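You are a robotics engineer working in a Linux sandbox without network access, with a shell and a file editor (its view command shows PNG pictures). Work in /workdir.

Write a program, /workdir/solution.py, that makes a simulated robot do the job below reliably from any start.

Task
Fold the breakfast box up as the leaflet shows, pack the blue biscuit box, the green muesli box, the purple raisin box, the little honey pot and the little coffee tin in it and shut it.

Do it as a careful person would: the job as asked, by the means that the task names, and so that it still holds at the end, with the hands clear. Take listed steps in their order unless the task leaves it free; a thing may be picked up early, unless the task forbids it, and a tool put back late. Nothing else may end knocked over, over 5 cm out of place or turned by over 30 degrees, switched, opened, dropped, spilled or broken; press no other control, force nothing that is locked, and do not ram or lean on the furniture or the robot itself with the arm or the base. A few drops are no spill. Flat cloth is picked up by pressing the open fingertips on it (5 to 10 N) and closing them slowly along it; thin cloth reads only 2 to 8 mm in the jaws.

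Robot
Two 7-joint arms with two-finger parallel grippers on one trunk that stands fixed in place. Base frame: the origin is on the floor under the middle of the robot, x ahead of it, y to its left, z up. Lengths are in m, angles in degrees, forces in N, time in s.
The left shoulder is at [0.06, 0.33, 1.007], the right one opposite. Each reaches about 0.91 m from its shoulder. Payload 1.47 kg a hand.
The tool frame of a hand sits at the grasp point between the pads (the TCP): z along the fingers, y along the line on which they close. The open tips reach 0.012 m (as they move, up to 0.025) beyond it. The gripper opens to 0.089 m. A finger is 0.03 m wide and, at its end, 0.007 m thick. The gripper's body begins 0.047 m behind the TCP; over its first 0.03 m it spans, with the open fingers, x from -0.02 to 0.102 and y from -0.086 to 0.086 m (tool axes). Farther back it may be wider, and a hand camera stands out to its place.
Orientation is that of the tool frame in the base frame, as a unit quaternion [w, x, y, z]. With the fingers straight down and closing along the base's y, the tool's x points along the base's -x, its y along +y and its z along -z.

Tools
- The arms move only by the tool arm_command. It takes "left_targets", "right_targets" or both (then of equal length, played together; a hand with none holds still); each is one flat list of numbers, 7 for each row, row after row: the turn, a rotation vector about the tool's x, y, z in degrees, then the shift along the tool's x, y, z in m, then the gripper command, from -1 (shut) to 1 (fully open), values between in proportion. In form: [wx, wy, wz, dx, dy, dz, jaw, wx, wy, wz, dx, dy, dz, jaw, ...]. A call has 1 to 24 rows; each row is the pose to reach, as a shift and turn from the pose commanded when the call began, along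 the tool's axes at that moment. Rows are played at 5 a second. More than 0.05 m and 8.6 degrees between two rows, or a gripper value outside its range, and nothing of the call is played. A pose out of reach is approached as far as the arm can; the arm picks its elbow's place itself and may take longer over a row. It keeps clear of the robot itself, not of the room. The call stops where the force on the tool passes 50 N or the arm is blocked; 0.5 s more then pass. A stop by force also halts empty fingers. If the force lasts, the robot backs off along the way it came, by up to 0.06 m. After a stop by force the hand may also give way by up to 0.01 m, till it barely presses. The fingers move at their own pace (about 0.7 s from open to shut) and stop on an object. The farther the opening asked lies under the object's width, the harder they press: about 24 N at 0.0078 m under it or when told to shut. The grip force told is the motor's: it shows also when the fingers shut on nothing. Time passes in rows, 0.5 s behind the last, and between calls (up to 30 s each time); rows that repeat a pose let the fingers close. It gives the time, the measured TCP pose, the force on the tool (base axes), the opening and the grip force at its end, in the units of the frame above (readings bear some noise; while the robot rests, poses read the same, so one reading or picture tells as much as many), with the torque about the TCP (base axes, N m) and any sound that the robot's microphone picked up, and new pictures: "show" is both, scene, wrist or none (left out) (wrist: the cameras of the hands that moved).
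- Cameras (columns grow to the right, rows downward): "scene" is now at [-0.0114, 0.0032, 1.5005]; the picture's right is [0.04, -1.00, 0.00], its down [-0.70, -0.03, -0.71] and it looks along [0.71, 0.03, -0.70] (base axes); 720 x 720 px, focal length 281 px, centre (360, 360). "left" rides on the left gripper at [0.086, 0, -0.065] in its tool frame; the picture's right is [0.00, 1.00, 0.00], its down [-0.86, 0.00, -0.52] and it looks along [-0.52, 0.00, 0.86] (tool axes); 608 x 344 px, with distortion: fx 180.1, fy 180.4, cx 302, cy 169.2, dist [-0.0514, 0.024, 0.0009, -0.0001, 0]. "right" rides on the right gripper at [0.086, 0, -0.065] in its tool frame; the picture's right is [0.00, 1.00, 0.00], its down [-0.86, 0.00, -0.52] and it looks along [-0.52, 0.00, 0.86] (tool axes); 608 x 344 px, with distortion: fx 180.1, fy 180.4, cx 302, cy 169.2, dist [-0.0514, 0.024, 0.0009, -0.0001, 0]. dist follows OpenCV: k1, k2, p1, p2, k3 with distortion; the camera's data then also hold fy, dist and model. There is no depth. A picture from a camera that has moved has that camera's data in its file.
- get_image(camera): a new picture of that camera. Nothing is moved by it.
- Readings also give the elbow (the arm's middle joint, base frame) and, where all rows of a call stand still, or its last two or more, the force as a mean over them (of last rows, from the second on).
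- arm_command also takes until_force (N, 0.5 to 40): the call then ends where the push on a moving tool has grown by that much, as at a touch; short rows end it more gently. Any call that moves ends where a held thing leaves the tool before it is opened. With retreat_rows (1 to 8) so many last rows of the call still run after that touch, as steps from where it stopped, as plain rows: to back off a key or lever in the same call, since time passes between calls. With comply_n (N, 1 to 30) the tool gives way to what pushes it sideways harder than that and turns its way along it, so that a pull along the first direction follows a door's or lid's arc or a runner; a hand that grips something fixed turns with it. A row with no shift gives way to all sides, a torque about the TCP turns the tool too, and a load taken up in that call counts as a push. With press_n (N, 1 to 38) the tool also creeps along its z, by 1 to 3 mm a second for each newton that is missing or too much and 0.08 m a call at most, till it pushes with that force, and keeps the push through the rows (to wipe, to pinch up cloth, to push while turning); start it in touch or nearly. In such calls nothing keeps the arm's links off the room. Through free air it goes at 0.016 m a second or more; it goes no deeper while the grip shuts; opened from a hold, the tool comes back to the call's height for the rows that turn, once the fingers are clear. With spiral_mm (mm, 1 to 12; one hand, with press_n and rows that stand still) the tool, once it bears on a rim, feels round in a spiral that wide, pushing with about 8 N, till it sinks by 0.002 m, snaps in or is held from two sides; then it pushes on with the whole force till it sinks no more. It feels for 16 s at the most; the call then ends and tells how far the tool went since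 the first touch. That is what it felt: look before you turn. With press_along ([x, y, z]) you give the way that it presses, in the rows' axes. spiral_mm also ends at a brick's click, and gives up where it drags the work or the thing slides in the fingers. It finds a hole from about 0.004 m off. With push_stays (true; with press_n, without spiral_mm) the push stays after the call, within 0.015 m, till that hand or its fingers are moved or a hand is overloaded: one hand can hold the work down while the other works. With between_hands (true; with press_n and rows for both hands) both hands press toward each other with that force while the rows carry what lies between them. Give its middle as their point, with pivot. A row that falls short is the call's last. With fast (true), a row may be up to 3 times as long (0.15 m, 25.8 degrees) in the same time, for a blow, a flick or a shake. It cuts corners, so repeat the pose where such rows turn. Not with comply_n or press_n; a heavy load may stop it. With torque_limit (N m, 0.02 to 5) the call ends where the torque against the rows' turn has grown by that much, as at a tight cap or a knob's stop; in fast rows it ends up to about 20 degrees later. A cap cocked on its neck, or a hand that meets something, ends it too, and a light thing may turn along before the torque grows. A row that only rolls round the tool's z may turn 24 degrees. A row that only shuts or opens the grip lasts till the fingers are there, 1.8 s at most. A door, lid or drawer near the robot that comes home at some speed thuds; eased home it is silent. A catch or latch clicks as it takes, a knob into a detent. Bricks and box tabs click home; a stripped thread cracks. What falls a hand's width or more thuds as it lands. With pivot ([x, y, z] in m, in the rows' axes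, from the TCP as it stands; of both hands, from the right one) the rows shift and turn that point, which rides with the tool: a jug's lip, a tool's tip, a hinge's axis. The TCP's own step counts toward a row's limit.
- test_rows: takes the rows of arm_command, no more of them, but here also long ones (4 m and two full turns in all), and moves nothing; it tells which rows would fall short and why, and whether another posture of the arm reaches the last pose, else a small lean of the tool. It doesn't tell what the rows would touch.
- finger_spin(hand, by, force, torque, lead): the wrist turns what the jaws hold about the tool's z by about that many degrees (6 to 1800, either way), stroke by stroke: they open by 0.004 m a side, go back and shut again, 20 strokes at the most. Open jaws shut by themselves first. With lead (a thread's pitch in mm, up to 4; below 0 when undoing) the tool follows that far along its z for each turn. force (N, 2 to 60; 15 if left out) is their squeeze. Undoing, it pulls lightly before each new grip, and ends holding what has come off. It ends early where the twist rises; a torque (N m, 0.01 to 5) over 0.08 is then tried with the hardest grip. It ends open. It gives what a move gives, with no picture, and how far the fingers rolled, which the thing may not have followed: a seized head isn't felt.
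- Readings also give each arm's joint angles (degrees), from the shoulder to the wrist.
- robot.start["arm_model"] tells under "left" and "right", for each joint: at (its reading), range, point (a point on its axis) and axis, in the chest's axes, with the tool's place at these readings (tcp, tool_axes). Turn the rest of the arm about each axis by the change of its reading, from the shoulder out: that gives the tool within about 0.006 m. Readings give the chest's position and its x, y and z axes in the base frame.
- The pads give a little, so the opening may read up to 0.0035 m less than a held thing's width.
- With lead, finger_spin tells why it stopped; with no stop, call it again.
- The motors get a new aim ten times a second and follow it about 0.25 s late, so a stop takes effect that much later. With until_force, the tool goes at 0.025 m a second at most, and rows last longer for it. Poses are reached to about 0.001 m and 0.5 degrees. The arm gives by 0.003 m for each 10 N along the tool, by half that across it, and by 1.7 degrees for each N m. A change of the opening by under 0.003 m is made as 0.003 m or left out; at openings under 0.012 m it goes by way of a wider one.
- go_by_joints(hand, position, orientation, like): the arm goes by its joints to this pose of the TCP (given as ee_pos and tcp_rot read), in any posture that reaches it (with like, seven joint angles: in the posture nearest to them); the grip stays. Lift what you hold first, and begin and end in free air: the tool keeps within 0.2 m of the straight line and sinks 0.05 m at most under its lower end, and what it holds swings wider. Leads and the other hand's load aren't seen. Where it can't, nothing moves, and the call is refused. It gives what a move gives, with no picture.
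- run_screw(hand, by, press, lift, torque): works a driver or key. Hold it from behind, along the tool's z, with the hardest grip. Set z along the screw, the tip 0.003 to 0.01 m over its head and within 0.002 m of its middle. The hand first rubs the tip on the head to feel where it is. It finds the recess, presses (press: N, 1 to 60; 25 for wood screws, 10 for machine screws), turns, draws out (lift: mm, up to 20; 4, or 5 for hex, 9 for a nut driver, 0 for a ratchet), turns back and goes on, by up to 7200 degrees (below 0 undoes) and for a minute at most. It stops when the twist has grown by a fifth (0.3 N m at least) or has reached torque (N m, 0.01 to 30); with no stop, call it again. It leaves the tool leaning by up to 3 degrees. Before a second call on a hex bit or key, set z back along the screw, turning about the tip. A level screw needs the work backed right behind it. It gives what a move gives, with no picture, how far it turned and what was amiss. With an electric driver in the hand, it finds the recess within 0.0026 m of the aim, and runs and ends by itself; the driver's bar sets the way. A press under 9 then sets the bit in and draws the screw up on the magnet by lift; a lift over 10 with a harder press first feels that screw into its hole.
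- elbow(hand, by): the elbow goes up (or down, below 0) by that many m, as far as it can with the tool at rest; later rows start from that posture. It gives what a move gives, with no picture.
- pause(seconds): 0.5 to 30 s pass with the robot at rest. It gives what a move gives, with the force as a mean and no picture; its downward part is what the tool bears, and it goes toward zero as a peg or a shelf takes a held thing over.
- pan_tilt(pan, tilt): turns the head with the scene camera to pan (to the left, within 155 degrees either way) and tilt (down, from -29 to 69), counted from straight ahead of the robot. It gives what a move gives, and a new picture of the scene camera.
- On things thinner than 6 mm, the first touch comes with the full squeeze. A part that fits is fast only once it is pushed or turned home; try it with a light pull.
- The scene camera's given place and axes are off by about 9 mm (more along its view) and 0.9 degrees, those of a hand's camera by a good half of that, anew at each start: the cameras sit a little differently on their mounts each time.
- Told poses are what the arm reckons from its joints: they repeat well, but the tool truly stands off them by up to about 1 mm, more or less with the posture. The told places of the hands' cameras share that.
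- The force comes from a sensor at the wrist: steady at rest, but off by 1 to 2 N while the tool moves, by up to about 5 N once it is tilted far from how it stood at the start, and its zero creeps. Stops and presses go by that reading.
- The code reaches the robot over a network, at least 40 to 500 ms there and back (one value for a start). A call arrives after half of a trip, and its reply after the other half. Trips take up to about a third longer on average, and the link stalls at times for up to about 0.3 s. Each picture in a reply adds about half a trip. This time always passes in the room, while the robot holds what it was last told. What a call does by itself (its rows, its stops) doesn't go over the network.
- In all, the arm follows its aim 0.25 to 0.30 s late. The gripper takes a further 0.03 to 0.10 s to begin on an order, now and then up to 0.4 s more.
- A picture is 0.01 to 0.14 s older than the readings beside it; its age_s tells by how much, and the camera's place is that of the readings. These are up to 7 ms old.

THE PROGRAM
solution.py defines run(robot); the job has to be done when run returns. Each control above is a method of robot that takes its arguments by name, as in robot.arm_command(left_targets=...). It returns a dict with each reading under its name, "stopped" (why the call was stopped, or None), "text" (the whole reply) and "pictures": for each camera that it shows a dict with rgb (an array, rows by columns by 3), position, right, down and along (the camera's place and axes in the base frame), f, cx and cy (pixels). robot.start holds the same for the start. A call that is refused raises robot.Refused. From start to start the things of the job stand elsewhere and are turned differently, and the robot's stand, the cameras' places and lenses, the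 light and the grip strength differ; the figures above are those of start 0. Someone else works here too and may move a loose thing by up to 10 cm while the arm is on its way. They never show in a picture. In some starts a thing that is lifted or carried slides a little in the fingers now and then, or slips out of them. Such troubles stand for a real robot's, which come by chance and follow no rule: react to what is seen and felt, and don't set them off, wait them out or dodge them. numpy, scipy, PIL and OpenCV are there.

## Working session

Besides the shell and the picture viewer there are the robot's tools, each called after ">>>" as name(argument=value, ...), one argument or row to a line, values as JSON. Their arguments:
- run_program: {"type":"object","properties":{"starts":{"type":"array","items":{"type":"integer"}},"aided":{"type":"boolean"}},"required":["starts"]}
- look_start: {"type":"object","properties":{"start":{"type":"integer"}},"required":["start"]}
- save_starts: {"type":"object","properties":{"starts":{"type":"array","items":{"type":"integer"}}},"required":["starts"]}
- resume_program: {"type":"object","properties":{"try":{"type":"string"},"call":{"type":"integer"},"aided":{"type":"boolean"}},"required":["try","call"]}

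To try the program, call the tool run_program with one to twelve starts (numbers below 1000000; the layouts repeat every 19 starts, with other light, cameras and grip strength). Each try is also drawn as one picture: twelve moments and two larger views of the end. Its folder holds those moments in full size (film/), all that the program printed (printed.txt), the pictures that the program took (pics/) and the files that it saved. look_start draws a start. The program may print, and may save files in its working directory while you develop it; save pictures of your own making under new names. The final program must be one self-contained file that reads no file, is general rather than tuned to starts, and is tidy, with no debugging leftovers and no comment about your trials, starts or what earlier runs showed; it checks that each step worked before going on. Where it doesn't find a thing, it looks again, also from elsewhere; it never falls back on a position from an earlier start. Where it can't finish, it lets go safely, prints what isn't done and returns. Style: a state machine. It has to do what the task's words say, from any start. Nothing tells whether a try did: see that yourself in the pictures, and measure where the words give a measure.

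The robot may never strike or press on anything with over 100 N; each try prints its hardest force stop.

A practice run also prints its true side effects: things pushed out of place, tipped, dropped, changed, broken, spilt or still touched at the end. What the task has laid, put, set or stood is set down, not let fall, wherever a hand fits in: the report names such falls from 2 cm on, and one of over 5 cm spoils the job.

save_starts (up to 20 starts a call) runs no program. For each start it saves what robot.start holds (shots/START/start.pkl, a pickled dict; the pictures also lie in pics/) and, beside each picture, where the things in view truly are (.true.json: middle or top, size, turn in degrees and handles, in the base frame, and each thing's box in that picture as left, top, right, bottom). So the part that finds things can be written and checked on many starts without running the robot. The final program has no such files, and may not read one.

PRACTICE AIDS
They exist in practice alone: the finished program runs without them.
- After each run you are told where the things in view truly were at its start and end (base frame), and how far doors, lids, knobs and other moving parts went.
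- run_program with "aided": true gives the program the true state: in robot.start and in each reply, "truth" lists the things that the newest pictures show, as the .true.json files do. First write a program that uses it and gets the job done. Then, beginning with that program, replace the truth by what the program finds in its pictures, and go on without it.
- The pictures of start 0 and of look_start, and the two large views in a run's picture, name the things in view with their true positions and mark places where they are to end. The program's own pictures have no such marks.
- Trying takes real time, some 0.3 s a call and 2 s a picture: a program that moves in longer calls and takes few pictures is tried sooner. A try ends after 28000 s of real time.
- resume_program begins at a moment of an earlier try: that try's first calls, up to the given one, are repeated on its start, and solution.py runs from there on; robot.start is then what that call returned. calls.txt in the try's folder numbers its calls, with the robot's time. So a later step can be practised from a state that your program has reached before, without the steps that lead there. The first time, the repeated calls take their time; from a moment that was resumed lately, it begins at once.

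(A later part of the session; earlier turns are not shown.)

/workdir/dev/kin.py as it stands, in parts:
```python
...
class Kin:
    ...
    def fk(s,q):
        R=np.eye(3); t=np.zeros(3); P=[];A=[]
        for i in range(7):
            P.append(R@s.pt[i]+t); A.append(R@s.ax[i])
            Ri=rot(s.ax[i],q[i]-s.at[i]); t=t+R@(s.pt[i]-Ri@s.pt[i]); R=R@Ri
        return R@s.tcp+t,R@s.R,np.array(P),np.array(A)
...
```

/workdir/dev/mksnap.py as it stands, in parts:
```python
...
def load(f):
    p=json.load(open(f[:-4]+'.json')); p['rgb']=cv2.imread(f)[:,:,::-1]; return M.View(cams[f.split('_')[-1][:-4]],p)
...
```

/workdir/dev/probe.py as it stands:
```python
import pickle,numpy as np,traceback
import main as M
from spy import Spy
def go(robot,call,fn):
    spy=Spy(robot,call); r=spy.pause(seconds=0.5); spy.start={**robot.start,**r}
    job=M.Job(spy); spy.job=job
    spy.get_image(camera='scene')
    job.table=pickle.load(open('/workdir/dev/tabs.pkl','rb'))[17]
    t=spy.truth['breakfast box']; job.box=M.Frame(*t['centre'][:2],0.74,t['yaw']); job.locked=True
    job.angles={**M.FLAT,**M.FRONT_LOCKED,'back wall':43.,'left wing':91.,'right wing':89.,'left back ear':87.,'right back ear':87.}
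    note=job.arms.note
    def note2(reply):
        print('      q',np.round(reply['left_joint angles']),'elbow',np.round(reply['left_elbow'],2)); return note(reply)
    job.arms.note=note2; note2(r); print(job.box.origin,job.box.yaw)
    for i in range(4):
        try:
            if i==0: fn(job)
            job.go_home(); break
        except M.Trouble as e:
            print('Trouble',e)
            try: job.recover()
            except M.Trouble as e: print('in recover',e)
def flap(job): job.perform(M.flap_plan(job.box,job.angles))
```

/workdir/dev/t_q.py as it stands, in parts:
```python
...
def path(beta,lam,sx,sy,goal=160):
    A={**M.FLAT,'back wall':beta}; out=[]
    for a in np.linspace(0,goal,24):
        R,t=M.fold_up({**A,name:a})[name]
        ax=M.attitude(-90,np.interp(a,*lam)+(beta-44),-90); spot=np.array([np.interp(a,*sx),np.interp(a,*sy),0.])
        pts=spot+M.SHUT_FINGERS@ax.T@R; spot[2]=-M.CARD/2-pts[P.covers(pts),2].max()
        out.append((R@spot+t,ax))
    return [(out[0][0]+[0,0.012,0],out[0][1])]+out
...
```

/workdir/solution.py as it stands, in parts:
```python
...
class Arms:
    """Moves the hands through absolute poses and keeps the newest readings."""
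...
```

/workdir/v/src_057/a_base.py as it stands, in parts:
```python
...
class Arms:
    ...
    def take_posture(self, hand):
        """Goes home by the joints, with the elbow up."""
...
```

>>> resume_program(
  try="057_start150",
  call=264,
  aided=true,
)

```text
start 150: the program ran to its end; ended at 786 s after 15 calls; force stops 0; side effects: none; picture: runs/058_start150/film.png
truly, at the start (base frame, m): breakfast box middle [0.591, -0.033, 0.741], turned -114.0 degrees; blue biscuit box middle [0.449, 0.244, 0.75], turned 31.0 degrees; breakfast box inside top [0.592, -0.033, 0.743], turned -114.0 degrees; green muesli box middle [0.381, -0.17, 0.75], turned 170.0 degrees; purple raisin box middle [0.694, 0.329, 0.749], turned 101.0 degrees; little honey pot middle [0.46, -0.189, 0.75], turned 82.0 degrees; little coffee tin middle [0.536, 0.198, 0.75], turned 71.0 degrees; breakfast box right front ear middle [0.454, -0.109, 0.741], turned to -0.0 degrees (shut 90.0, open 0.0); breakfast box right side middle [0.538, -0.148, 0.741], turned to 0.0 degrees (shut 90.0, open 0.0); breakfast box front wall middle [0.507, 0.005, 0.741], turned to -0.0 degrees (shut 90.0, open 0.0); breakfast box wall top middle [0.481, 0.017, 0.741], turned to -0.0 degrees (shut 90.0, open 0.0); breakfast box inner wall middle [0.456, 0.029, 0.741], turned to -0.0 degrees (shut 90.0, open 0.0); breakfast box right back ear middle [0.621, -0.185, 0.741], turned to 0.0 degrees (shut 90.0, open 0.0); breakfast box left front ear middle [0.559, 0.121, 0.741], turned to -0.0 degrees (shut 90.0, open 0.0); breakfast box back wall middle [0.674, -0.071, 0.741], turned to -0.0 degrees (shut 90.0, open 0.0); breakfast box right lid wing middle [0.708, -0.213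, 0.741], turned to 0.0 degrees (shut 90.0, open 0.0)
truly, at the end (base frame, m): breakfast box middle [0.493, -0.106, 0.741], turned 1.0 degrees; blue biscuit box middle [0.449, 0.244, 0.75], turned 31.0 degrees; breakfast box inside top [0.493, -0.104, 0.743], turned 1.0 degrees; green muesli box middle [0.39, -0.45, 0.75], turned 169.0 degrees; purple raisin box middle [0.694, 0.329, 0.749], turned 101.0 degrees; little honey pot middle [0.511, -0.45, 0.75], turned 72.0 degrees; little coffee tin middle [0.539, 0.359, 0.75], turned 71.0 degrees; breakfast box left front ear middle [0.421, -0.17, 0.767], turned to 89.6 degrees (shut 90.0, open 0.0); breakfast box wall top middle [0.494, -0.169, 0.792], turned to 88.9 degrees (shut 90.0, open 0.0); breakfast box front wall middle [0.494, -0.173, 0.767], turned to 89.4 degrees (shut 90.0, open 0.0); breakfast box inner wall middle [0.494, -0.166, 0.767], turned to 90.3 degrees (shut 90.0, open 0.0); breakfast box left side middle [0.391, -0.108, 0.767], turned to 89.2 degrees (shut 90.0, open 0.0); breakfast box lid flap middle [0.49, 0.085, 0.884], turned to 40.3 degrees (shut 90.0, open 0.0); breakfast box right front ear middle [0.567, -0.168, 0.767], turned to 89.6 degrees (shut 90.0, open 0.0); breakfast box left lid wing middle [0.395, 0.027, 0.835], turned to 93.6 degrees (shut 90.0, open 0.0); breakfast box left back ear middle [0.418, -0.043, 0.767], turned to 88.3 degrees (shut 90.0, open 0.0)
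truly, parts that move: breakfast box right front ear turns from 90 (shut) to 0 (open) degrees: -0 at the start, -1.4 to 143.3 on the way, 89.6 at the end; breakfast box right side turns from 90 (shut) to 0 (open) degrees: 0 at the start, 0 to 135 on the way, 89.2 at the end; breakfast box front wall turns from 90 (shut) to 0 (open) degrees: -0 at the start, -0.1 to 90.8 on the way, 89.4 at the end; breakfast box wall top turns from 90 (shut) to 0 (open) degrees: -0 at the start, -0 to 97.6 on the way, 88.9 at the end; breakfast box inner wall turns from 90 (shut) to 0 (open) degrees: -0 at the start, -0 to 109.1 on the way, 90.3 at the end; breakfast box right back ear turns from 90 (shut) to 0 (open) degrees: 0 at the start, -1.4 to 151.1 on the way, 87.3 at the end; breakfast box left front ear turns from 90 (shut) to 0 (open) degrees: -0 at the start, -1.5 to 146.2 on the way, 89.6 at the end; breakfast box back wall turns from 90 (shut) to 0 (open) degrees: -0 at the start, -1.5 to 90.5 on the way, 44.5 at the end
```

```bash
cd /workdir; cut -c1-330 runs/058_start150/log.txt
```

```text
265  l(300,420,220) F(1,0,0) w89 r(300,-419,221) F(-1,-1,1) w89 box(490,-106,1;0,0) FW=89 IW=90 lbE=89 lfE=90 lW=94 lS=89 rfE=90 WT=89
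266  pic:scene
      q [ 129.   50. -156.  152.   19.   75.  -40.] elbow [-0.05  0.17  1.23]
[ 0.49  -0.106  0.74 ] 0.0
267 travel l(0,242,164) F(1,0,0) w70 box(0,0,1;0,0) BW=40 rbE=88 rW=88 rS=89
      q [ 136.   -4. -131.  131.   56.   57.  -32.] elbow [0.13 0.34 1.3 ]
268 feel l(1,203,127) F(1,0,0) w70
      q [ 145.  -12. -133.  132.   57.   46.  -32.] elbow [0.16 0.35 1.29]
269  l(1,203,127) F(1,1,0) w3 box(0,-2,1;0,0) BW=42
      q [ 144.  -11. -133.  132.   57.   47.  -32.] elbow [0.16 0.35 1.29]
270  l(1,186,128) F(0,0,1) w3 BW=40 LID=3 FL=84  ## left hand out of reach, approached as far as the arm can: row 13 (row 13: joint 1 at its end (1 is at the shoulder); short by 0.004 m and 6.0 degrees)
      q [175. -71. -92.  85. -78. 126.  77.] elbow [0.34 0.3  1.1 ]
Trouble the left hand out of reach
271 recover>release l(1,187,129) F(0,0,1) w16 box(0,-15,1;0,0) LID=1 FL=59  ## left hand out of reach, approached as far as the arm can: row 4 (row 4: joint 1 at its end (1 is at the shoulder); short by 0.013 m and 0.0 degrees)
      q [176. -69. -93.  84. -77. 125.  77.] elbow [0.34 0.3  1.11]
272 go_home>travel l(2,189,144) F(0,1,1) w16 box(3,0,1;1,0) BW=46 FL=52  ## left hand out of reach, approached as far as the arm can: row 1 (row 1: joint 1 at its end (1 is at the shoulder); short by 0.027 m and 0.0 degrees)
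      q [175. -68. -92.  84. -76. 126.  77.] elbow [0.34 0.3  1.11]
in recover the left hand out of reach
273 go_home>travel l(2,183,166) F(0,0,0) w89 BW=44 FL=40  ## left hand out of reach, approached as far as the arm can: row 1 (row 1: joint 1 at its end (1 is at the shoulder); short by 0.017 m and 0.0 degrees)
      q [175. -66. -93.  83. -74. 126.  76.] elbow [0.33 0.3  1.13]
Trouble the left hand out of reach
274 recover>release l(2,183,168) F(0,0,0) w89  ## left hand out of reach, approached as far as the arm can: row 4 (row 4: joint 1 at its end (1 is at the shoulder); short by 0.013 m and 0.0 degrees)
      q [175. -66. -93.  82. -74. 126.  76.] elbow [0.33 0.3  1.13]
275 go_home>travel l(3,184,179) F(0,0,1) w89  ## left hand out of reach, approached as far as the arm can: row 1 (row 1: joint 1 at its end (1 is at the shoulder); short by 0.033 m and 0.0 degrees)
      q [176. -64. -93.  82. -73. 127.  75.] elbow [0.33 0.3  1.13]
in recover the left hand out of reach
276 go_home>travel l(4,185,190) F(0,0,1) w89  ## left hand out of reach, approached as far as the arm can: row 1 (row 1: joint 1 at its end (1 is at the shoulder); short by 0.022 m and 0.0 degrees)
      q [175. -62. -94.  81. -71. 126.  74.] elbow [0.32 0.3  1.14]
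Trouble the left hand out of reach
277 recover>release l(3,185,192) F(0,0,0) w89  ## left hand out of reach, approached as far as the arm can: row 4 (row 4: joint 1 at its end (1 is at the shoulder); short by 0.013 m and 0.0 degrees)
      q [175. -62. -94.  81. -71. 126.  74.] elbow [0.32 0.3  1.14]
278 go_home>travel l(-191,525,219) F(1,0,0) w89
      q [  78. -102.  -43.  145.  -56.  125.   49.] elbow [0.03 0.63 0.98]
279 go_home>travel l(-191,526,218) F(1,1,0) w89 ELBOW 104  ## left hand out of reach, approached as far as the arm can: row 1
      q [-10. -46.  -9. 153.  -7.  72. -14.] elbow [-0.11  0.31  1.25]
```

```bash
cd /workdir && cp v/main_057.py solution.py && cd dev && python3 - <<'EOF'
import pickle,glob,numpy as np, main as M
for run in sorted(glob.glob('../runs/054_*')+glob.glob('../runs/047_*')):
    S=pickle.load(open(run+'/snaps.pkl','rb'))
    for h in ('left','right'):
        out=[]
        for k in sorted(S):
            first,d,a,sp=pickle.loads(S[k]); q=a['readings'][h+'_joint angles']
            home=np.linalg.norm(a['aim'][h].tcp-M.Arms.home(h).tcp)<0.02
            out.append(('%d/%d/%d'%tuple(q[:3]) if home else '(%d)'%q[0]))
        print(run[-3:],h[0],' '.join(out))
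EOF
grep -h "go_by\|take_posture" ../runs/054_*/log.txt | cut -c1-200; head -4 ../runs/054_start149/calls.txt
```

```text
136 l 1/-47/-17 (15) (13) 1/-47/-18 1/-47/-18 1/-47/-18 1/-47/-18 (18) (33) -4/-46/-13 (13) -5/-45/-12 (-1) (15) -8/-45/-10 (36) -12/-44/-6 (6) -12/-45/-7 -12/-45/-7 -12/-45/-7 (11) -1/-46/-14 (7) (4) (-1) (0) (40) (74)
136 r -26/-45/5 (-113) (-110) -170/49/156 (-158) (-130) (-153) (-111) (-129) -172/48/157 (-129) -169/50/155 (-113) (-118) (-132) (-126) -169/49/155 (-129) -171/49/157 (-113) (-1) -15/-45/-4 (26) -13/-44/-5 -13/-44/-5 -13/-44/-5 -13/-44/-5 -13/-44/-5 (-16)
137 l -2/-46/-14 (29) (-2) (16) -14/-45/-5 (-11) (-21) -29/-45/7 (-11) (35) -3/-45/-13 (15) -4/-46/-12 (0) (16) -6/-45/-11 (37) -11/-45/-7 (7) -10/-45/-8 -10/-45/-8 -10/-45/-8 -10/-45/-8 (3) (3) (-14) (-13) (34) (61)
137 r -173/48/158 (-137) -173/48/158 (-135) -173/48/158 -174/48/159 -169/49/155 (-130) (-106) (-132) -173/48/158 (-127) -172/49/157 (-113) (-119) (-133) (-125) -172/48/157 (-129) -172/48/157 (-130) (-123) (-97) -168/50/154 -167/50/154 -167/50/154 -167/50/154 -167/50/154 (-154)
139 l -4/-45/-13 (23) (0) (6) -13/-44/-6 (-13) (-32) -44/-48/19 (-122) -173/49/158 (-110) -168/50/155 (-106) -173/48/158 (-132) (-141) -168/50/155 (-120) -168/50/155 (-8) -25/-44/3 -25/-44/3 -25/-44/3 -24/-44/3 (-6) (7) (-6) (-2) (-1) (36)
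139 r -28/-45/6 (-17) -20/-44/0 (-7) -52/-50/24 -52/-50/24 -23/-44/2 (-2) (3) (20) (3) -7/-45/-11 (4) -18/-45/-2 (18) (23) (4) (18) 10/-50/-24 (25) -4/-46/-13 (19) (21) (51) -13/-45/-5 -13/-45/-5 -13/-45/-5 -13/-45/-5 (-28) (-30)
141 l -2/-46/-14 (22) (-12) -32/-45/9 -32/-45/9 (-24) -30/-45/8 (-12) (31) 2/-47/-17 (19) 0/-47/-17 (5) (20) -2/-46/-14 (44) -6/-45/-11 (13) -5/-46/-12 -5/-46/-12 -5/-46/-12 -5/-46/-12 (21) (25) (12) (12) (45) (63)
141 r -38/-46/14 (2) (3) -16/-45/-3 (-14) -29/-44/6 (-10) (-7) (-4) -8/-45/-10 (0) -6/-45/-11 (23) (59) (3) (20) 10/-49/-24 (27) -8/-45/-9 (59) (8) (36) -1/-46/-15 -1/-46/-15 -1/-46/-15 -1/-46/-15 -1/-46/-15 (-4)
144 l -17/-44/-2 (0) (-13) (-9) -24/-44/3 -24/-44/3 (-2) -25/-44/3 (10) -2/-46/-15 -1/-46/-15 -1/-46/-15 -1/-46/-15 -1/-46/-14 (0) -5/-45/-12 (15) -3/-46/-14 (58) (41) -9/-45/-8 -9/-45/-8 -9/-45/-8 -9/-45/-8 -9/-45/-8 -9/-45/-8 -9/-45/-8 (6) (10) (-2) (1) (1) (39)
144 r -44/-47/19 (-5) -27/-44/5 (-3) -30/-44/7 (-10) (-15) (13) (-12) -18/-44/-2 -29/-44/7 (-9) -20/-44/0 (-5) (3) -5/-45/-12 (-25) (-16) (-131) -168/49/154 -170/49/156 (-150) -169/49/155 (-108) (-155) (-121) (-94) -167/50/154 -167/50/154 -167/50/154 -167/50/154 (-130) (-156)
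145 l -6/-46/-11 (17) (14) -6/-46/-10 (2) (-6) -17/-44/-2 (-1) (9) -2/-46/-14 (16) -2/-46/-14 (4) -3/-46/-13 (22) (37) (52) (51) 0/-47/-16 0/-47/-16 0/-47/-16 0/-47/-16 (7) -42/-47/17 (-6) (-8) (-19) (-18) (40) (74)
145 r -30/-45/7 (-33) (-125) -169/49/155 -169/49/155 -168/50/154 (-132) (-110) (-133) -168/50/154 (-127) -172/48/157 (-103) -173/48/158 (-104) -172/48/158 (-127) -168/50/154 -173/48/158 (-110) (-157) (-114) -172/48/157 -172/48/157 -172/48/157 -172/48/157 -172/48/157 -172/48/157 -172/48/157 (-151)
149 l -3/-46/-14 (11) (8) -3/-46/-13 -3/-46/-13 -3/-46/-13 (14) (27) 10/-49/-24 (28) 9/-49/-23 (132) 142/46/-166 (137) (58) (32) (32) -14/-45/-5 -14/-45/-5 -14/-45/-5 (5) -21/-45/0 (-11) -169/49/155 (-103) (-114) (-113) (-106) (39)
149 r -31/-45/9 (-119) (-112) -169/49/155 (-144) (-131) (-107) (-131) -168/50/154 (-126) -168/50/155 (-104) -174/48/159 (-106) -173/48/158 (-127) -167/50/154 -173/48/158 (-100) (-118) -168/50/154 -168/50/154 -168/50/154 -167/50/154 -167/50/153 -167/50/153 -167/50/153 -167/50/153 (-153)
152 l -6/-45/-11 (31) (-4) -14/-44/-5 (30) -13/-45/-6 -13/-45/-6 (7) -13/-44/-6 -13/-44/-6 (11) -10/-45/-8 (1) -27/-45/5 -27/-45/5 (-22) -30/-45/8 (-12) -30/-44/8 (-1) (-18) -19/-45/0 -19/-44/0 -19/-44/0 -19/-44/0 (13) (22) (10) (13) (13) (49)
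152 r -40/-46/16 (-30) -41/-46/16 (8) (9) 5/-48/-21 (24) (-6) -14/-44/-5 (17) (-5) -13/-44/-5 (-1) -23/-45/2 (-10) (0) -10/-45/-8 (-40) (-21) (-132) -167/50/153 -174/48/159 (-106) (-124) (-91) -28/-45/6 -28/-45/6 -28/-45/6 -28/-45/6 (-28) (-51)
  1 survey>take_posture l(301,420,220) F(0,0,0) w89 box(586,31,1;-98,0)
  2 survey>take_posture r(300,-419,220) F(0,0,0) w89
  1 survey>take_posture l(300,420,220) F(0,0,0) w89 box(563,-67,1;-105,0)
  2 survey>take_posture r(300,-420,220) F(0,0,0) w89
  1 survey>take_posture l(300,420,220) F(0,0,0) w89 box(553,71,1;-106,0)
  2 survey>take_posture r(300,-420,220) F(0,0,0) w89
  1 survey>take_posture l(300,420,220) F(0,0,0) w89 box(688,-184,1;69,0)
  2 survey>take_posture r(300,-420,220) F(0,0,0) w89
1 3.5 s go_by_joints
2 6.8 s go_by_joints
3 8.0 s pan_tilt
4 8.3 s get_image
```

```bash
cd /workdir && cat >> dev/probe.py <<'EOF'
def unwind(job):
    print('right',np.round(job.arms.readings['right_joint angles']))
    for h in ('left','right'):
        t=job.arms.readings['clock']; job.arms.take_posture(h); print(h,job.arms.readings['clock']-t,np.round(job.arms.readings[h+'_joint angles']),job.arms.readings['text'][-300:].replace('\n',' | '))
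    flap(job)
EOF
cat > solution.py <<'EOF'
import sys; sys.path.insert(0,'/workdir/dev'); sys.dont_write_bytecode=True
import probe
def run(robot): probe.go(robot,264,probe.unwind)
EOF
cd dev; python3 - <<'EOF'
import pickle,numpy as np
from kin import Kin
np.set_printoptions(suppress=True,precision=3)
st=pickle.load(open('../shots/17/start.pkl','rb')); K=Kin(st,'left')
b=np.array([-10,-46,-9,153,-7,72,-14.])
for a in (np.array([129,50,-156,152,19,75,-40.]),np.array([-169,49,155,153,-15,74,-5.])):
    print([K.fk(a+(b-a)*s)[0] for s in np.linspace(0,1,5)])
EOF
```

```text
[array([0.303, 0.421, 0.976]), array([0.229, 0.437, 0.846]), array([0.208, 0.376, 0.805]), array([0.266, 0.359, 0.858]), array([0.3  , 0.423, 0.974])]
[array([0.304, 0.401, 0.965]), array([0.25 , 0.353, 0.834]), array([0.198, 0.408, 0.803]), array([0.241, 0.46 , 0.876]), array([0.3  , 0.423, 0.974])]
```

>>> resume_program(
  try="057_start150",
  call=264,
  aided=true,
)

```text
start 150: the program ran to its end; ended at 793 s after 12 calls; force stops 0; side effects: none; picture: runs/059_start150/film.png
truly, at the start (base frame, m): breakfast box middle [0.591, -0.033, 0.741], turned -114.0 degrees; blue biscuit box middle [0.449, 0.244, 0.75], turned 31.0 degrees; breakfast box inside top [0.592, -0.033, 0.743], turned -114.0 degrees; green muesli box middle [0.381, -0.17, 0.75], turned 170.0 degrees; purple raisin box middle [0.694, 0.329, 0.749], turned 101.0 degrees; little honey pot middle [0.46, -0.189, 0.75], turned 82.0 degrees; little coffee tin middle [0.536, 0.198, 0.75], turned 71.0 degrees; breakfast box right front ear middle [0.454, -0.109, 0.741], turned to -0.0 degrees (shut 90.0, open 0.0); breakfast box right side middle [0.538, -0.148, 0.741], turned to 0.0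 degrees (shut 90.0, open 0.0); breakfast box front wall middle [0.507, 0.005, 0.741], turned to -0.0 degrees (shut 90.0, open 0.0); breakfast box wall top middle [0.481, 0.017, 0.741], turned to -0.0 degrees (shut 90.0, open 0.0); breakfast box inner wall middle [0.456, 0.029, 0.741], turned to -0.0 degrees (shut 90.0, open 0.0); breakfast box right back ear middle [0.621, -0.185, 0.741], turned to 0.0 degrees (shut 90.0, open 0.0); breakfast box left front ear middle [0.559, 0.121, 0.741], turned to -0.0 degrees (shut 90.0, open 0.0); breakfast box back wall middle [0.674, -0.071, 0.741], turned to -0.0 degrees (shut 90.0, open 0.0); breakfast box right lid wing middle [0.708, -0.213, 0.741], turned to 0.0 degrees (shut 90.0, open 0.0)
truly, at the end (base frame, m): breakfast box middle [0.489, -0.108, 0.741], turned 0.0 degrees; blue biscuit box middle [0.449, 0.244, 0.75], turned 31.0 degrees; breakfast box inside top [0.489, -0.107, 0.743], turned 0.0 degrees; green muesli box middle [0.39, -0.45, 0.75], turned 169.0 degrees; purple raisin box middle [0.694, 0.329, 0.749], turned 101.0 degrees; little honey pot middle [0.511, -0.45, 0.75], turned 72.0 degrees; little coffee tin middle [0.539, 0.359, 0.75], turned 71.0 degrees; breakfast box left front ear middle [0.416, -0.172, 0.767], turned to 89.6 degrees (shut 90.0, open 0.0); breakfast box wall top middle [0.489, -0.172, 0.792], turned to 88.9 degrees (shut 90.0, open 0.0); breakfast box front wall middle [0.489, -0.175, 0.767], turned to 89.4 degrees (shut 90.0, open 0.0); breakfast box inner wall middle [0.489, -0.168, 0.767], turned to 90.3 degrees (shut 90.0, open 0.0); breakfast box left side middle [0.387, -0.108, 0.767], turned to 89.2 degrees (shut 90.0, open 0.0); breakfast box lid flap middle [0.49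, 0.088, 0.878], turned to 46.0 degrees (shut 90.0, open 0.0); breakfast box left lid wing middle [0.394, 0.031, 0.832], turned to 93.7 degrees (shut 90.0, open 0.0); breakfast box left back ear middle [0.415, -0.044, 0.767], turned to 88.3 degrees (shut 90.0, open 0.0)
truly, parts that move: breakfast box right front ear turns from 90 (shut) to 0 (open) degrees: -0 at the start, -0 to -0 on the way, -0 at the end; breakfast box right side turns from 90 (shut) to 0 (open) degrees: 0 at the start, 0 to 89.2 on the way, 89.2 at the end; breakfast box front wall turns from 90 (shut) to 0 (open) degrees: -0 at the start, -0 to 89.4 on the way, 89.4 at the end; breakfast box wall top turns from 90 (shut) to 0 (open) degrees: -0 at the start, -0 to 88.9 on the way, 88.9 at the end; breakfast box inner wall turns from 90 (shut) to 0 (open) degrees: -0 at the start, -0 to 90.3 on the way, 90.3 at the end; breakfast box right back ear turns from 90 (shut) to 0 (open) degrees: 0 at the start, 0 to 87.9 on the way, 87.3 at the end; breakfast box left front ear turns from 90 (shut) to 0 (open) degrees: -0 at the start, -0 to 89.6 on the way, 89.6 at the end; breakfast box back wall turns from 90 (shut) to 0 (open) degrees: -0 at the start, -0 to 42.6 on the way, 41.8 at the end
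```

```bash
cd /workdir; cp v/main_057.py solution.py; cut -c1-420 runs/059_start150/log.txt; cat runs/059_start150/calls.txt | tail -15
```

```text
265  l(300,420,220) F(1,0,0) w89 r(300,-419,221) F(0,-1,1) w89 box(490,-106,1;0,0) FW=89 IW=90 lbE=89 lfE=90 lW=94 lS=89 WT=89
266  pic:scene
      q [ 129.   50. -156.  152.   19.   75.  -40.] elbow [-0.05  0.17  1.23]
[ 0.49  -0.106  0.74 ] 0.0
right [-174.   48.  159.  152.  -16.   75.   -3.]
267 take_posture l(-190,526,220) F(1,0,0) w89 box(0,0,1;0,0)
      q [-20. -45.  -0. 153.  -0.  72. -20.] elbow [-0.1   0.27  1.25]
left 5.0 [-20. -45.  -0. 153.  -0.  72. -20.] 0.12, -0.08, 0.02] | right_grip_width: 0.0888 | right_grip_force: 0.2 | right_joint angles: [-173.7, 48.5, 158.8, 152.4, -16.5, 74.6, -3.4] | right_elbow: [-0.124, -0.369, 1.2379] | chest position: [0.0, 0.0002, 1.007] | chest axes: [[1.0, 0.0, 0.0], [0.0, 1.0, 0.0], [0.0, 0.0, 1.0]] | head pan, tilt: [0.0, 52.0]
268 take_posture r(-190,-314,220) F(0,-1,1) w89
      q [-20. -45.  -1. 153.  -0.  72. -20.] elbow [-0.1   0.27  1.25]
right 4.600000000000023 [-20. -45.  -0. 153.  -0.  72. -20.] [0.11, -0.05, 0.02] | right_grip_width: 0.0888 | right_grip_force: 0.0 | right_joint angles: [-20.0, -44.8, -0.5, 153.0, -0.2, 71.8, -20.1] | right_elbow: [-0.099, -0.273, 1.2519] | chest position: [0.0, 0.0002, 1.007] | chest axes: [[1.0, 0.0, 0.0], [0.0, 1.0, 0.0], [0.0, 0.0, 1.0]] | head pan, tilt: [0.0, 52.0]
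269 travel l(0,243,165) F(1,1,0) w70 BW=40 rbE=88 rW=88 rS=89
      q [  3.   3.   2. 131.  58.  59. -33.] elbow [0.13 0.32 1.3 ]
270 feel l(0,202,128) F(1,0,-1) w70
      q [  6.   8.   5. 131.  64.  52. -36.] elbow [0.15 0.32 1.29]
271  l(0,202,128) F(1,0,0) w3 BW=43
      q [  6.   7.   4. 131.  63.  53. -36.] elbow [0.15 0.32 1.29]
272  l(0,184,128) F(0,1,2) w3 BW=40 LID=3 FL=89
      q [ 41.  36.   6.  84. -31.  94.  55.] elbow [0.22 0.19 1.21]
273 pause l(0,184,128) F(0,0,2) w3 r(-190,-314,220) F(0,-1,1) w89
      q [ 41.  36.   6.  84. -31.  94.  55.] elbow [0.22 0.19 1.21]
274  l(-1,193,132) F(1,0,0) w3 box(-2,-2,2;0,0) BW=42 LID=0 FL=46
      q [ 20.   8.   9. 119.   0.  51.  28.] elbow [0.15 0.29 1.29]
275  l(0,196,185) F(1,0,0) w40
      q [ 19.   4.   9. 115.   1.  60.  28.] elbow [0.13 0.3  1.29]
276 go_home>travel l(-189,526,221) F(1,0,1) w89
      q [ -1. -46. -16. 152. -12.  73.  -8.] elbow [-0.12  0.34  1.25]
262 756.4 s arm_command
263 757.8 s elbow
264 757.9 s get_image
265 759.0 s pause
266 759.1 s get_image
267 764.0 s go_by_joints
268 768.6 s go_by_joints
269 772.2 s arm_command
270 775.6 s arm_command
271 778.0 s arm_command
272 782.1 s arm_command
273 784.6 s pause
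274 786.7 s arm_command
275 788.9 s arm_command
276 793.3 s arm_command
```

```bash
cd /workdir && grep -n "def go_home" -A32 src/d_job.py && grep -n "def take_posture" -B2 -A30 src/*.py | head -80
```

```text
104:    def go_home(self, but=None):
105-        for hand in sorted(SIDEWAYS, key=lambda hand: -tip_of(self.arms.aim[hand])[2]):
106-            if hand != but and np.linalg.norm(self.arms.aim[hand].tcp - Arms.home(hand).tcp) > 0.02:
107-                self.arms.travel(hand, Arms.home(hand), self.level() + 0.03)
108-
109-    def head_views(self):
110-        """Pictures of the table with the hands out of the way: straight ahead first, then from aside."""
111-        self.go_home()
112-        yield self.picture('scene')
113-        for pan in (25, -25):
114-            self.arms.note(self.robot.pan_tilt(pan=pan, tilt=HEAD_TILT))
115-            view = self.picture('scene')
116-            self.arms.note(self.robot.pan_tilt(pan=0, tilt=HEAD_TILT))
117-            yield view
118-
119-    def find_box(self):
120-        grid = Grid((0.2, -0.75), (1.1, 0.75), 0.005)
121-        for view in self.head_views():
122-            for angles in ({**self.angles, **self.expected}, self.angles):
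123-                box = search_box(view, grid, self.table.height, angles, self.box)
124-                if box:
125-                    self.box, _ = fit_box([view], box, angles)
126-                    return view
127-        raise Trouble('the box is nowhere to be seen')
128-
129-    def looking_height(self):
130-        """It clears the box; the wings of the raised lid are in the picture only from higher up."""
131-        least = 0.32 if any('wing' in name for name in self.expected) else 0.21
132-        return max(least, self.level() - self.table.height + 0.02)
133-
134-    def view_of_box(self, hand, camera, height):
135-        """A picture from above the box, or as near to that as the hand gets."""
136-        middle = self.box.world([0.0, 0.04, 0.0])
src/a_base.py-355-        return pose_at(np.array([0.3, 0.42 * SIDEWAYS[hand], 0.96]), attitude(0), OPEN)
src/a_base.py-356-
src/a_base.py:357:    def take_posture(self, hand):
src/a_base.py-358-        """Goes home by the joints, with the elbow up."""
src/a_base.py-359-        goal = self.home(hand)
src/a_base.py-360-        x, y, z, w = Rotation.from_matrix(goal.axes).as_quat()
src/a_base.py-361-        try:
src/a_base.py-362-            self.note(self.robot.go_by_joints(
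src/a_base.py-363-                hand=hand, position=goal.tcp.tolist(), orientation=[float(w), float(x), float(y), float(z)],
src/a_base.py-364-                like=[-20.0, -30.0, 0.0, 140.0, 0.0, 75.0, -20.0]))
src/a_base.py-365-            self.aim[hand] = goal._replace(width=self.aim[hand].width)
src/a_base.py-366-        except self.robot.Refused:
src/a_base.py-367-            self.travel(hand, goal, 0.0)
src/a_base.py-368-
src/a_base.py-369-
```

```bash
cd /workdir && cat src/a_base.py
```

```text
"""Folds the breakfast box, packs the five things into it and shuts it.

Lengths are in m and angles in degrees. The box frame lies on the table under
the middle of the box's base: x runs along the front wall, y toward the lid.
"""
import re
from collections import Counter, namedtuple
from contextlib import suppress
from functools import cache, partial
from itertools import groupby, islice, product

import cv2
import numpy as np
from scipy.optimize import least_squares
from scipy.spatial.distance import cdist
from scipy.spatial.transform import Rotation


class Trouble(Exception):
    """A step did not come out as it should."""


class Lost(Trouble):
    """The thing in the hand has left the fingers."""


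class GiveUp(Trouble):
    """Trying again is of no use."""


# ---------------------------------------------------------------- geometry

UP = np.array([0.0, 0.0, 1.0])


def sind(angle):
    return np.sin(np.radians(angle))


def cosd(angle):
    return np.cos(np.radians(angle))


def wrap(angle, period=360):
    return (angle + period / 2) % period - period / 2


def unit(vector):
    return np.asarray(vector, float) / np.linalg.norm(vector)


def heading(azimuth):
    return np.array([cosd(azimuth), sind(azimuth), 0.0])


def bearing(vector):
    return np.degrees(np.arctan2(vector[1], vector[0]))


def turn(vector):
    """The matrix of a rotation vector in degrees."""
    return Rotation.from_rotvec(np.radians(vector)).as_matrix()


def turn_vector(matrix):
    return np.degrees(Rotation.from_matrix(matrix).as_rotvec())


def attitude(camera, lean=0.0, toward=0.0):
    """Fingers down, the camera on the side `camera`, the hand leaning `toward`."""
    upright = np.column_stack([heading(camera), heading(camera - 90), -UP])
    return turn(lean * heading(toward + 90)) @ upright


def split_attitude(axes):
    """The camera's side and the rotation vector of the lean."""
    axis = np.cross(UP, -axes[:, 2])
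    size = np.linalg.norm(axis)
    lean = axis / max(size, 1e-9) * np.degrees(np.arctan2(size, -axes[2, 2]))
    return bearing(turn(-lean) @ axes[:, 0]), lean


class Frame:
    """Where a thing stands: a point under it and its turn about the vertical."""

    def __init__(self, x, y, z, yaw):
        self.origin = np.array([x, y, z], float)
        self.yaw = float(yaw)
        self.axes = turn(yaw * UP)

    def world(self, points):
        return self.origin + np.asarray(points, float) @ self.axes.T

    def local(self, points):
        return (np.asarray(points, float) - self.origin) @ self.axes

    def moved(self, dx=0.0, dy=0.0, dyaw=0.0, dz=0.0):
        return Frame(*(self.origin + [dx, dy, dz]), self.yaw + dyaw)

    def toward(self, other, share):
        dx, dy, _ = (other.origin - self.origin) * share
        return self.moved(dx, dy, wrap(other.yaw - self.yaw) * share)

    def pose(self, tip, axes, width=0.0):
        """A hand's pose from its fingertips' middle and attitude in this frame."""
        return pose_at(self.world(tip), self.axes @ axes, width)


# ---------------------------------------------------------------- the arms

OPEN = 0.089
FINGER_HALF_WIDTH = 0.015
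FINGER_END = 0.0063
REACH = 0.71
ROLL_RANGE = 160
SIDEWAYS = {'left': 1, 'right': -1}
OTHER = {'left': 'right', 'right': 'left'}

Pose = namedtuple('Pose', 'tcp axes width')


def tip_length(width):
    """How far the fingertips reach beyond the TCP at this opening."""
    return np.sqrt(0.055 ** 2 - (width / 2 - 0.009) ** 2) - 0.0299


def pose_at(tip, axes, width):
    return Pose(tip - axes[:, 2] * tip_length(width), axes, width)


def tip_of(pose):
    return pose.tcp + pose.axes[:, 2] * tip_length(pose.width)


def shifted(pose, shift):
    return pose._replace(tcp=pose.tcp + shift)


def drawn_back(pose, distance):
    return shifted(pose, -distance * pose.axes[:, 2])


def is_near(pose, other, distance, angle):
    return (np.linalg.norm(pose.tcp - other.tcp) < distance
            and np.linalg.norm(turn_vector(pose.axes.T @ other.axes)) < angle)


def shoulder(hand):
    return np.array([0.06, 0.33 * SIDEWAYS[hand], 1.007])


def pressing(hand, pose, push):
    """The pose to aim at so that the arm, which gives, presses down at `pose` with about `push` newtons."""
    return shifted(pose, -push * (0.00033 * unit((pose.tcp - shoulder(hand)) * [1, 1, 0]) + 0.0007 * UP))


def wrist_of(pose):
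    return pose.tcp - 0.265 * pose.axes[:, 2]


def stretch(hand, pose):
    return np.linalg.norm(wrist_of(pose) - shoulder(hand))


def within_reach(hand, pose):
    """The pose, drawn level toward the shoulder as far as the arm's length demands."""
    way = wrist_of(pose) - shoulder(hand)
    excess = np.hypot(*way[:2]) - np.sqrt(max(0.0, REACH ** 2 - way[2] ** 2))
    return shifted(pose, -max(0.0, excess) * unit(way * [1, 1, 0]))


def roll(hand, pose):
    """How far the camera is turned from the side that faces away from the shoulder."""
    return wrap(split_attitude(pose.axes)[0] - bearing(wrist_of(pose) - shoulder(hand)))


def comfort(hand, poses):
    """The room, in m, that these poses leave to the arm's limits; below 0 it can't do them."""
    rolls = np.unwrap([roll(hand, pose) for pose in poses], period=360)
    return min(REACH - max(stretch(hand, pose) for pose in poses),
               0.002 * (ROLL_RANGE - np.abs(rolls).max()))


def rows_through(start, poses, step):
    """Straight pieces from `start` through the poses, cut into rows of `step` at the most."""
    rows, step_turn = [], min(8.0, 700 * step)
    for goal in poses:
        shift, swing = goal.tcp - start.tcp, turn_vector(start.axes.T @ goal.axes)
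        count = int(np.ceil(max(1, np.linalg.norm(shift) / step, np.linalg.norm(swing) / step_turn)))
        rows += [Pose(start.tcp + shift * share, start.axes @ turn(swing * share), goal.width)
                 for share in np.linspace(0, 1, count + 1)[1:]]
        start = goal
    return rows


def swing_through(hand, start, goal):
    """Poses from `start` to `goal` that roll the wrist the way its range allows."""
    (side, lean), (goal_side, goal_lean) = split_attitude(start.axes), split_attitude(goal.axes)
    swing = wrap(goal_side - side)
    swing += 360 * np.round((roll(hand, goal) - roll(hand, start) - swing) / 360)
    tip = tip_of(start._replace(width=goal.width))
    shift = tip_of(goal) - tip
    count = int(1 + max((abs(swing) + np.linalg.norm(goal_lean - lean)) / 7.9, np.linalg.norm(shift) / 0.1))
    return [pose_at(tip + shift * share,
                    turn(lean + (goal_lean - lean) * share) @ attitude(side + swing * share), goal.width)
            for share in np.linspace(0, 1, count + 1)[1:]]


class Arms:
    """Moves the hands through absolute poses and keeps the newest readings."""

    def __init__(self, robot):
        self.robot = robot
        self.readings = dict(robot.start)
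        self.aim = {hand: self.measured(hand) for hand in SIDEWAYS}
        self.carrying = None
        self.clicks = 0

    def measured(self, hand):
        w, x, y, z = self.readings[hand + '_tcp_rot']
        return Pose(np.array(self.readings[hand + '_ee_pos']),
                    Rotation.from_quat([x, y, z, w]).as_matrix(), self.width(hand))

    def width(self, hand):
        return min(self.readings[hand + '_grip_width'], OPEN)

    def force(self, hand):
        return np.array(self.readings[hand + '_contact_force'])

    def elbow_lean(self, hand):
        """How far the elbow is swung aside from its highest place."""
        along = unit(wrist_of(self.measured(hand)) - shoulder(hand))
        bend, highest = (unit(np.cross(along, way)) for way in (self.readings[hand + '_elbow'] - shoulder(hand), UP))
        return np.degrees(np.arccos(np.clip(bend @ highest, -1, 1)))

    def note(self, reply):
        self.readings.update(reply)
        self.clicks += sum(line.count('click') for line in reply['text'].splitlines() if line.startswith('heard'))
        return reply

    def pause(self, seconds):
        self.note(self.robot.pause(seconds=seconds))

    def aim_at_measured(self, hand):
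        self.aim[hand] = self.measured(hand)._replace(width=self.aim[hand].width)

    def command(self, rows, **options):
        """One call with a list of poses for each hand; gives the reason of a stop."""
        targets = {}
        for hand, poses in rows.items():
            tcp, axes, _ = self.aim[hand]
            targets[hand + '_targets'] = [
                float(value) for pose in poses
                for value in (*turn_vector(axes.T @ pose.axes), *(axes.T @ (pose.tcp - tcp)),
                              np.clip(2 * pose.width / OPEN - 1, -1, 1))]
        reply = self.note(self.robot.arm_command(**targets, show='none', **options))
        for hand, poses in rows.items():
            self.aim[hand] = poses[-1]
        short = re.search(r'\w+ hand out of reach', reply['text'])
        if 'is now the measured' in reply['text']:
            for hand in SIDEWAYS:
                self.aim_at_measured(hand)
        elif reply['stopped'] or short:
            for hand in rows:
                self.aim_at_measured(hand)
        if short and not reply['stopped']:
            raise Trouble('the ' + short.group())
        return reply['stopped']

    def play(self, rows):
        """Plays rows to their end. A card that springs out of the fingers only interrupts them."""
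        interruptions = 0
        while any(rows.values()):
            before = dict(self.aim)
            count = min(24, max(map(len, rows.values())))
            part = {hand: (poses + [poses[-1] if poses else before[hand]] * count)[:count]
                    for hand, poses in rows.items()}
            stop = self.command(part)
            if not stop:
                rows = {hand: poses[count:] for hand, poses in rows.items()}
                continue
            if 'left the' in stop and self.carrying:
                raise Lost(f'the {self.carrying} slipped out of the fingers')
            interruptions += 1
            if 'left the' not in stop or interruptions > 8:
                raise Trouble(stop)
            row = re.search(r'row (\d+)', stop)
            done = min(int(row.group(1)), count) - 1 if row else count - 1
            rest = {hand: rows.get(hand, [])[done:] or [part.get(hand, [before[hand]])[-1]] for hand in SIDEWAYS}
            rows = {hand: rows_through(self.aim[hand], poses[:1], 0.04) + poses[1:] for hand, poses in rest.items()}

    def move(self, hand, poses, step=0.04):
        self.play({hand: rows_through(self.aim[hand], poses, step)})

    def move_both(self, left, right, step=0.01):
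        """Both hands in step, through pairs of poses."""
        rows = {'left': [], 'right': []}
        last = dict(self.aim)
        for pair in zip(left, right):
            pieces = {hand: rows_through(last[hand], [goal], step) for hand, goal in zip(rows, pair)}
            count = max(map(len, pieces.values()))
            for hand, piece in pieces.items():
                rows[hand] += piece + piece[-1:] * (count - len(piece))
                last[hand] = piece[-1]
        self.play(rows)

    def route(self, hand, goal, level):
        """Up to fingertip height `level`, across, and down to the goal, with a rest at each corner."""
        start = self.aim[hand]
        above_start, above_goal = (within_reach(hand, shifted(pose, UP * max(0.0, level - tip_of(pose)[2])))
                                   for pose in (start, goal))
        poses = [above_start] * 2 if above_start.tcp[2] > start.tcp[2] + 0.002 else []
        poses += swing_through(hand, above_start, above_goal) + [above_goal]
        return poses + [goal] * 2 if above_goal.tcp[2] > goal.tcp[2] + 0.002 else poses

    def travel(self, hand, goal, level):
        """Goes through free air, keeps the elbow up and makes sure that the hand has arrived."""
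        self.move(hand, self.route(hand, goal, level), 0.045)
        if self.elbow_lean(hand) > 25:
            self.note(self.robot.elbow(hand=hand, by=0.3))
        for _ in range(2):
            if is_near(self.measured(hand), goal, 0.0018, 1.2):
                return
            self.aim_at_measured(hand)
            self.move(hand, [goal] * 2)
        if not is_near(self.measured(hand), goal, 0.003, 3):
            self.aim_at_measured(hand)
            raise Trouble(f'the {hand} hand does not get to its place')

    def feel(self, hand, goal, force):
        """Goes slowly toward the goal; tells whether the hand met something on the way."""
        distance = np.linalg.norm(goal.tcp - self.aim[hand].tcp)
        stop = self.command({hand: rows_through(self.aim[hand], [goal], max(0.004, distance / 23))},
                            until_force=force)
        if stop and 'left the' in stop and self.carrying:
            raise Lost(f'the {self.carrying} slipped out of the fingers')
        return bool(stop)

    def bear(self, hand, poses, force, step):
        """Comes down at the first pose till it presses with this force, and keeps that depth through the others."""
        unloaded, push = self.force(hand)[2], force
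        for _ in range(6):
            self.move(hand, [pressing(hand, poses[0], push)] * 2, 0.004)
            missing = force - (self.force(hand)[2] - unloaded)
            if abs(missing) < 0.8 + 0.12 * force:
                break
            push += 0.8 * missing
        if missing > 0.8 * force:
            raise Trouble(f'the {hand} hand finds nothing to press on')
        self.move(hand, [pressing(hand, pose, push) for pose in poses[1:]], step)

    @staticmethod
    def home(hand):
        """A pose beside the robot, out of the head camera's sight of the table."""
        return pose_at(np.array([0.3, 0.42 * SIDEWAYS[hand], 0.96]), attitude(0), OPEN)

    def take_posture(self, hand):
        """Goes home by the joints, with the elbow up."""
        goal = self.home(hand)
        x, y, z, w = Rotation.from_matrix(goal.axes).as_quat()
        try:
            self.note(self.robot.go_by_joints(
                hand=hand, position=goal.tcp.tolist(), orientation=[float(w), float(x), float(y), float(z)],
                like=[-20.0, -30.0, 0.0, 140.0, 0.0, 75.0, -20.0]))
            self.aim[hand] = goal._replace(width=self.aim[hand].width)
        except self.robot.Refused:
            self.travel(hand, goal, 0.0)
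```

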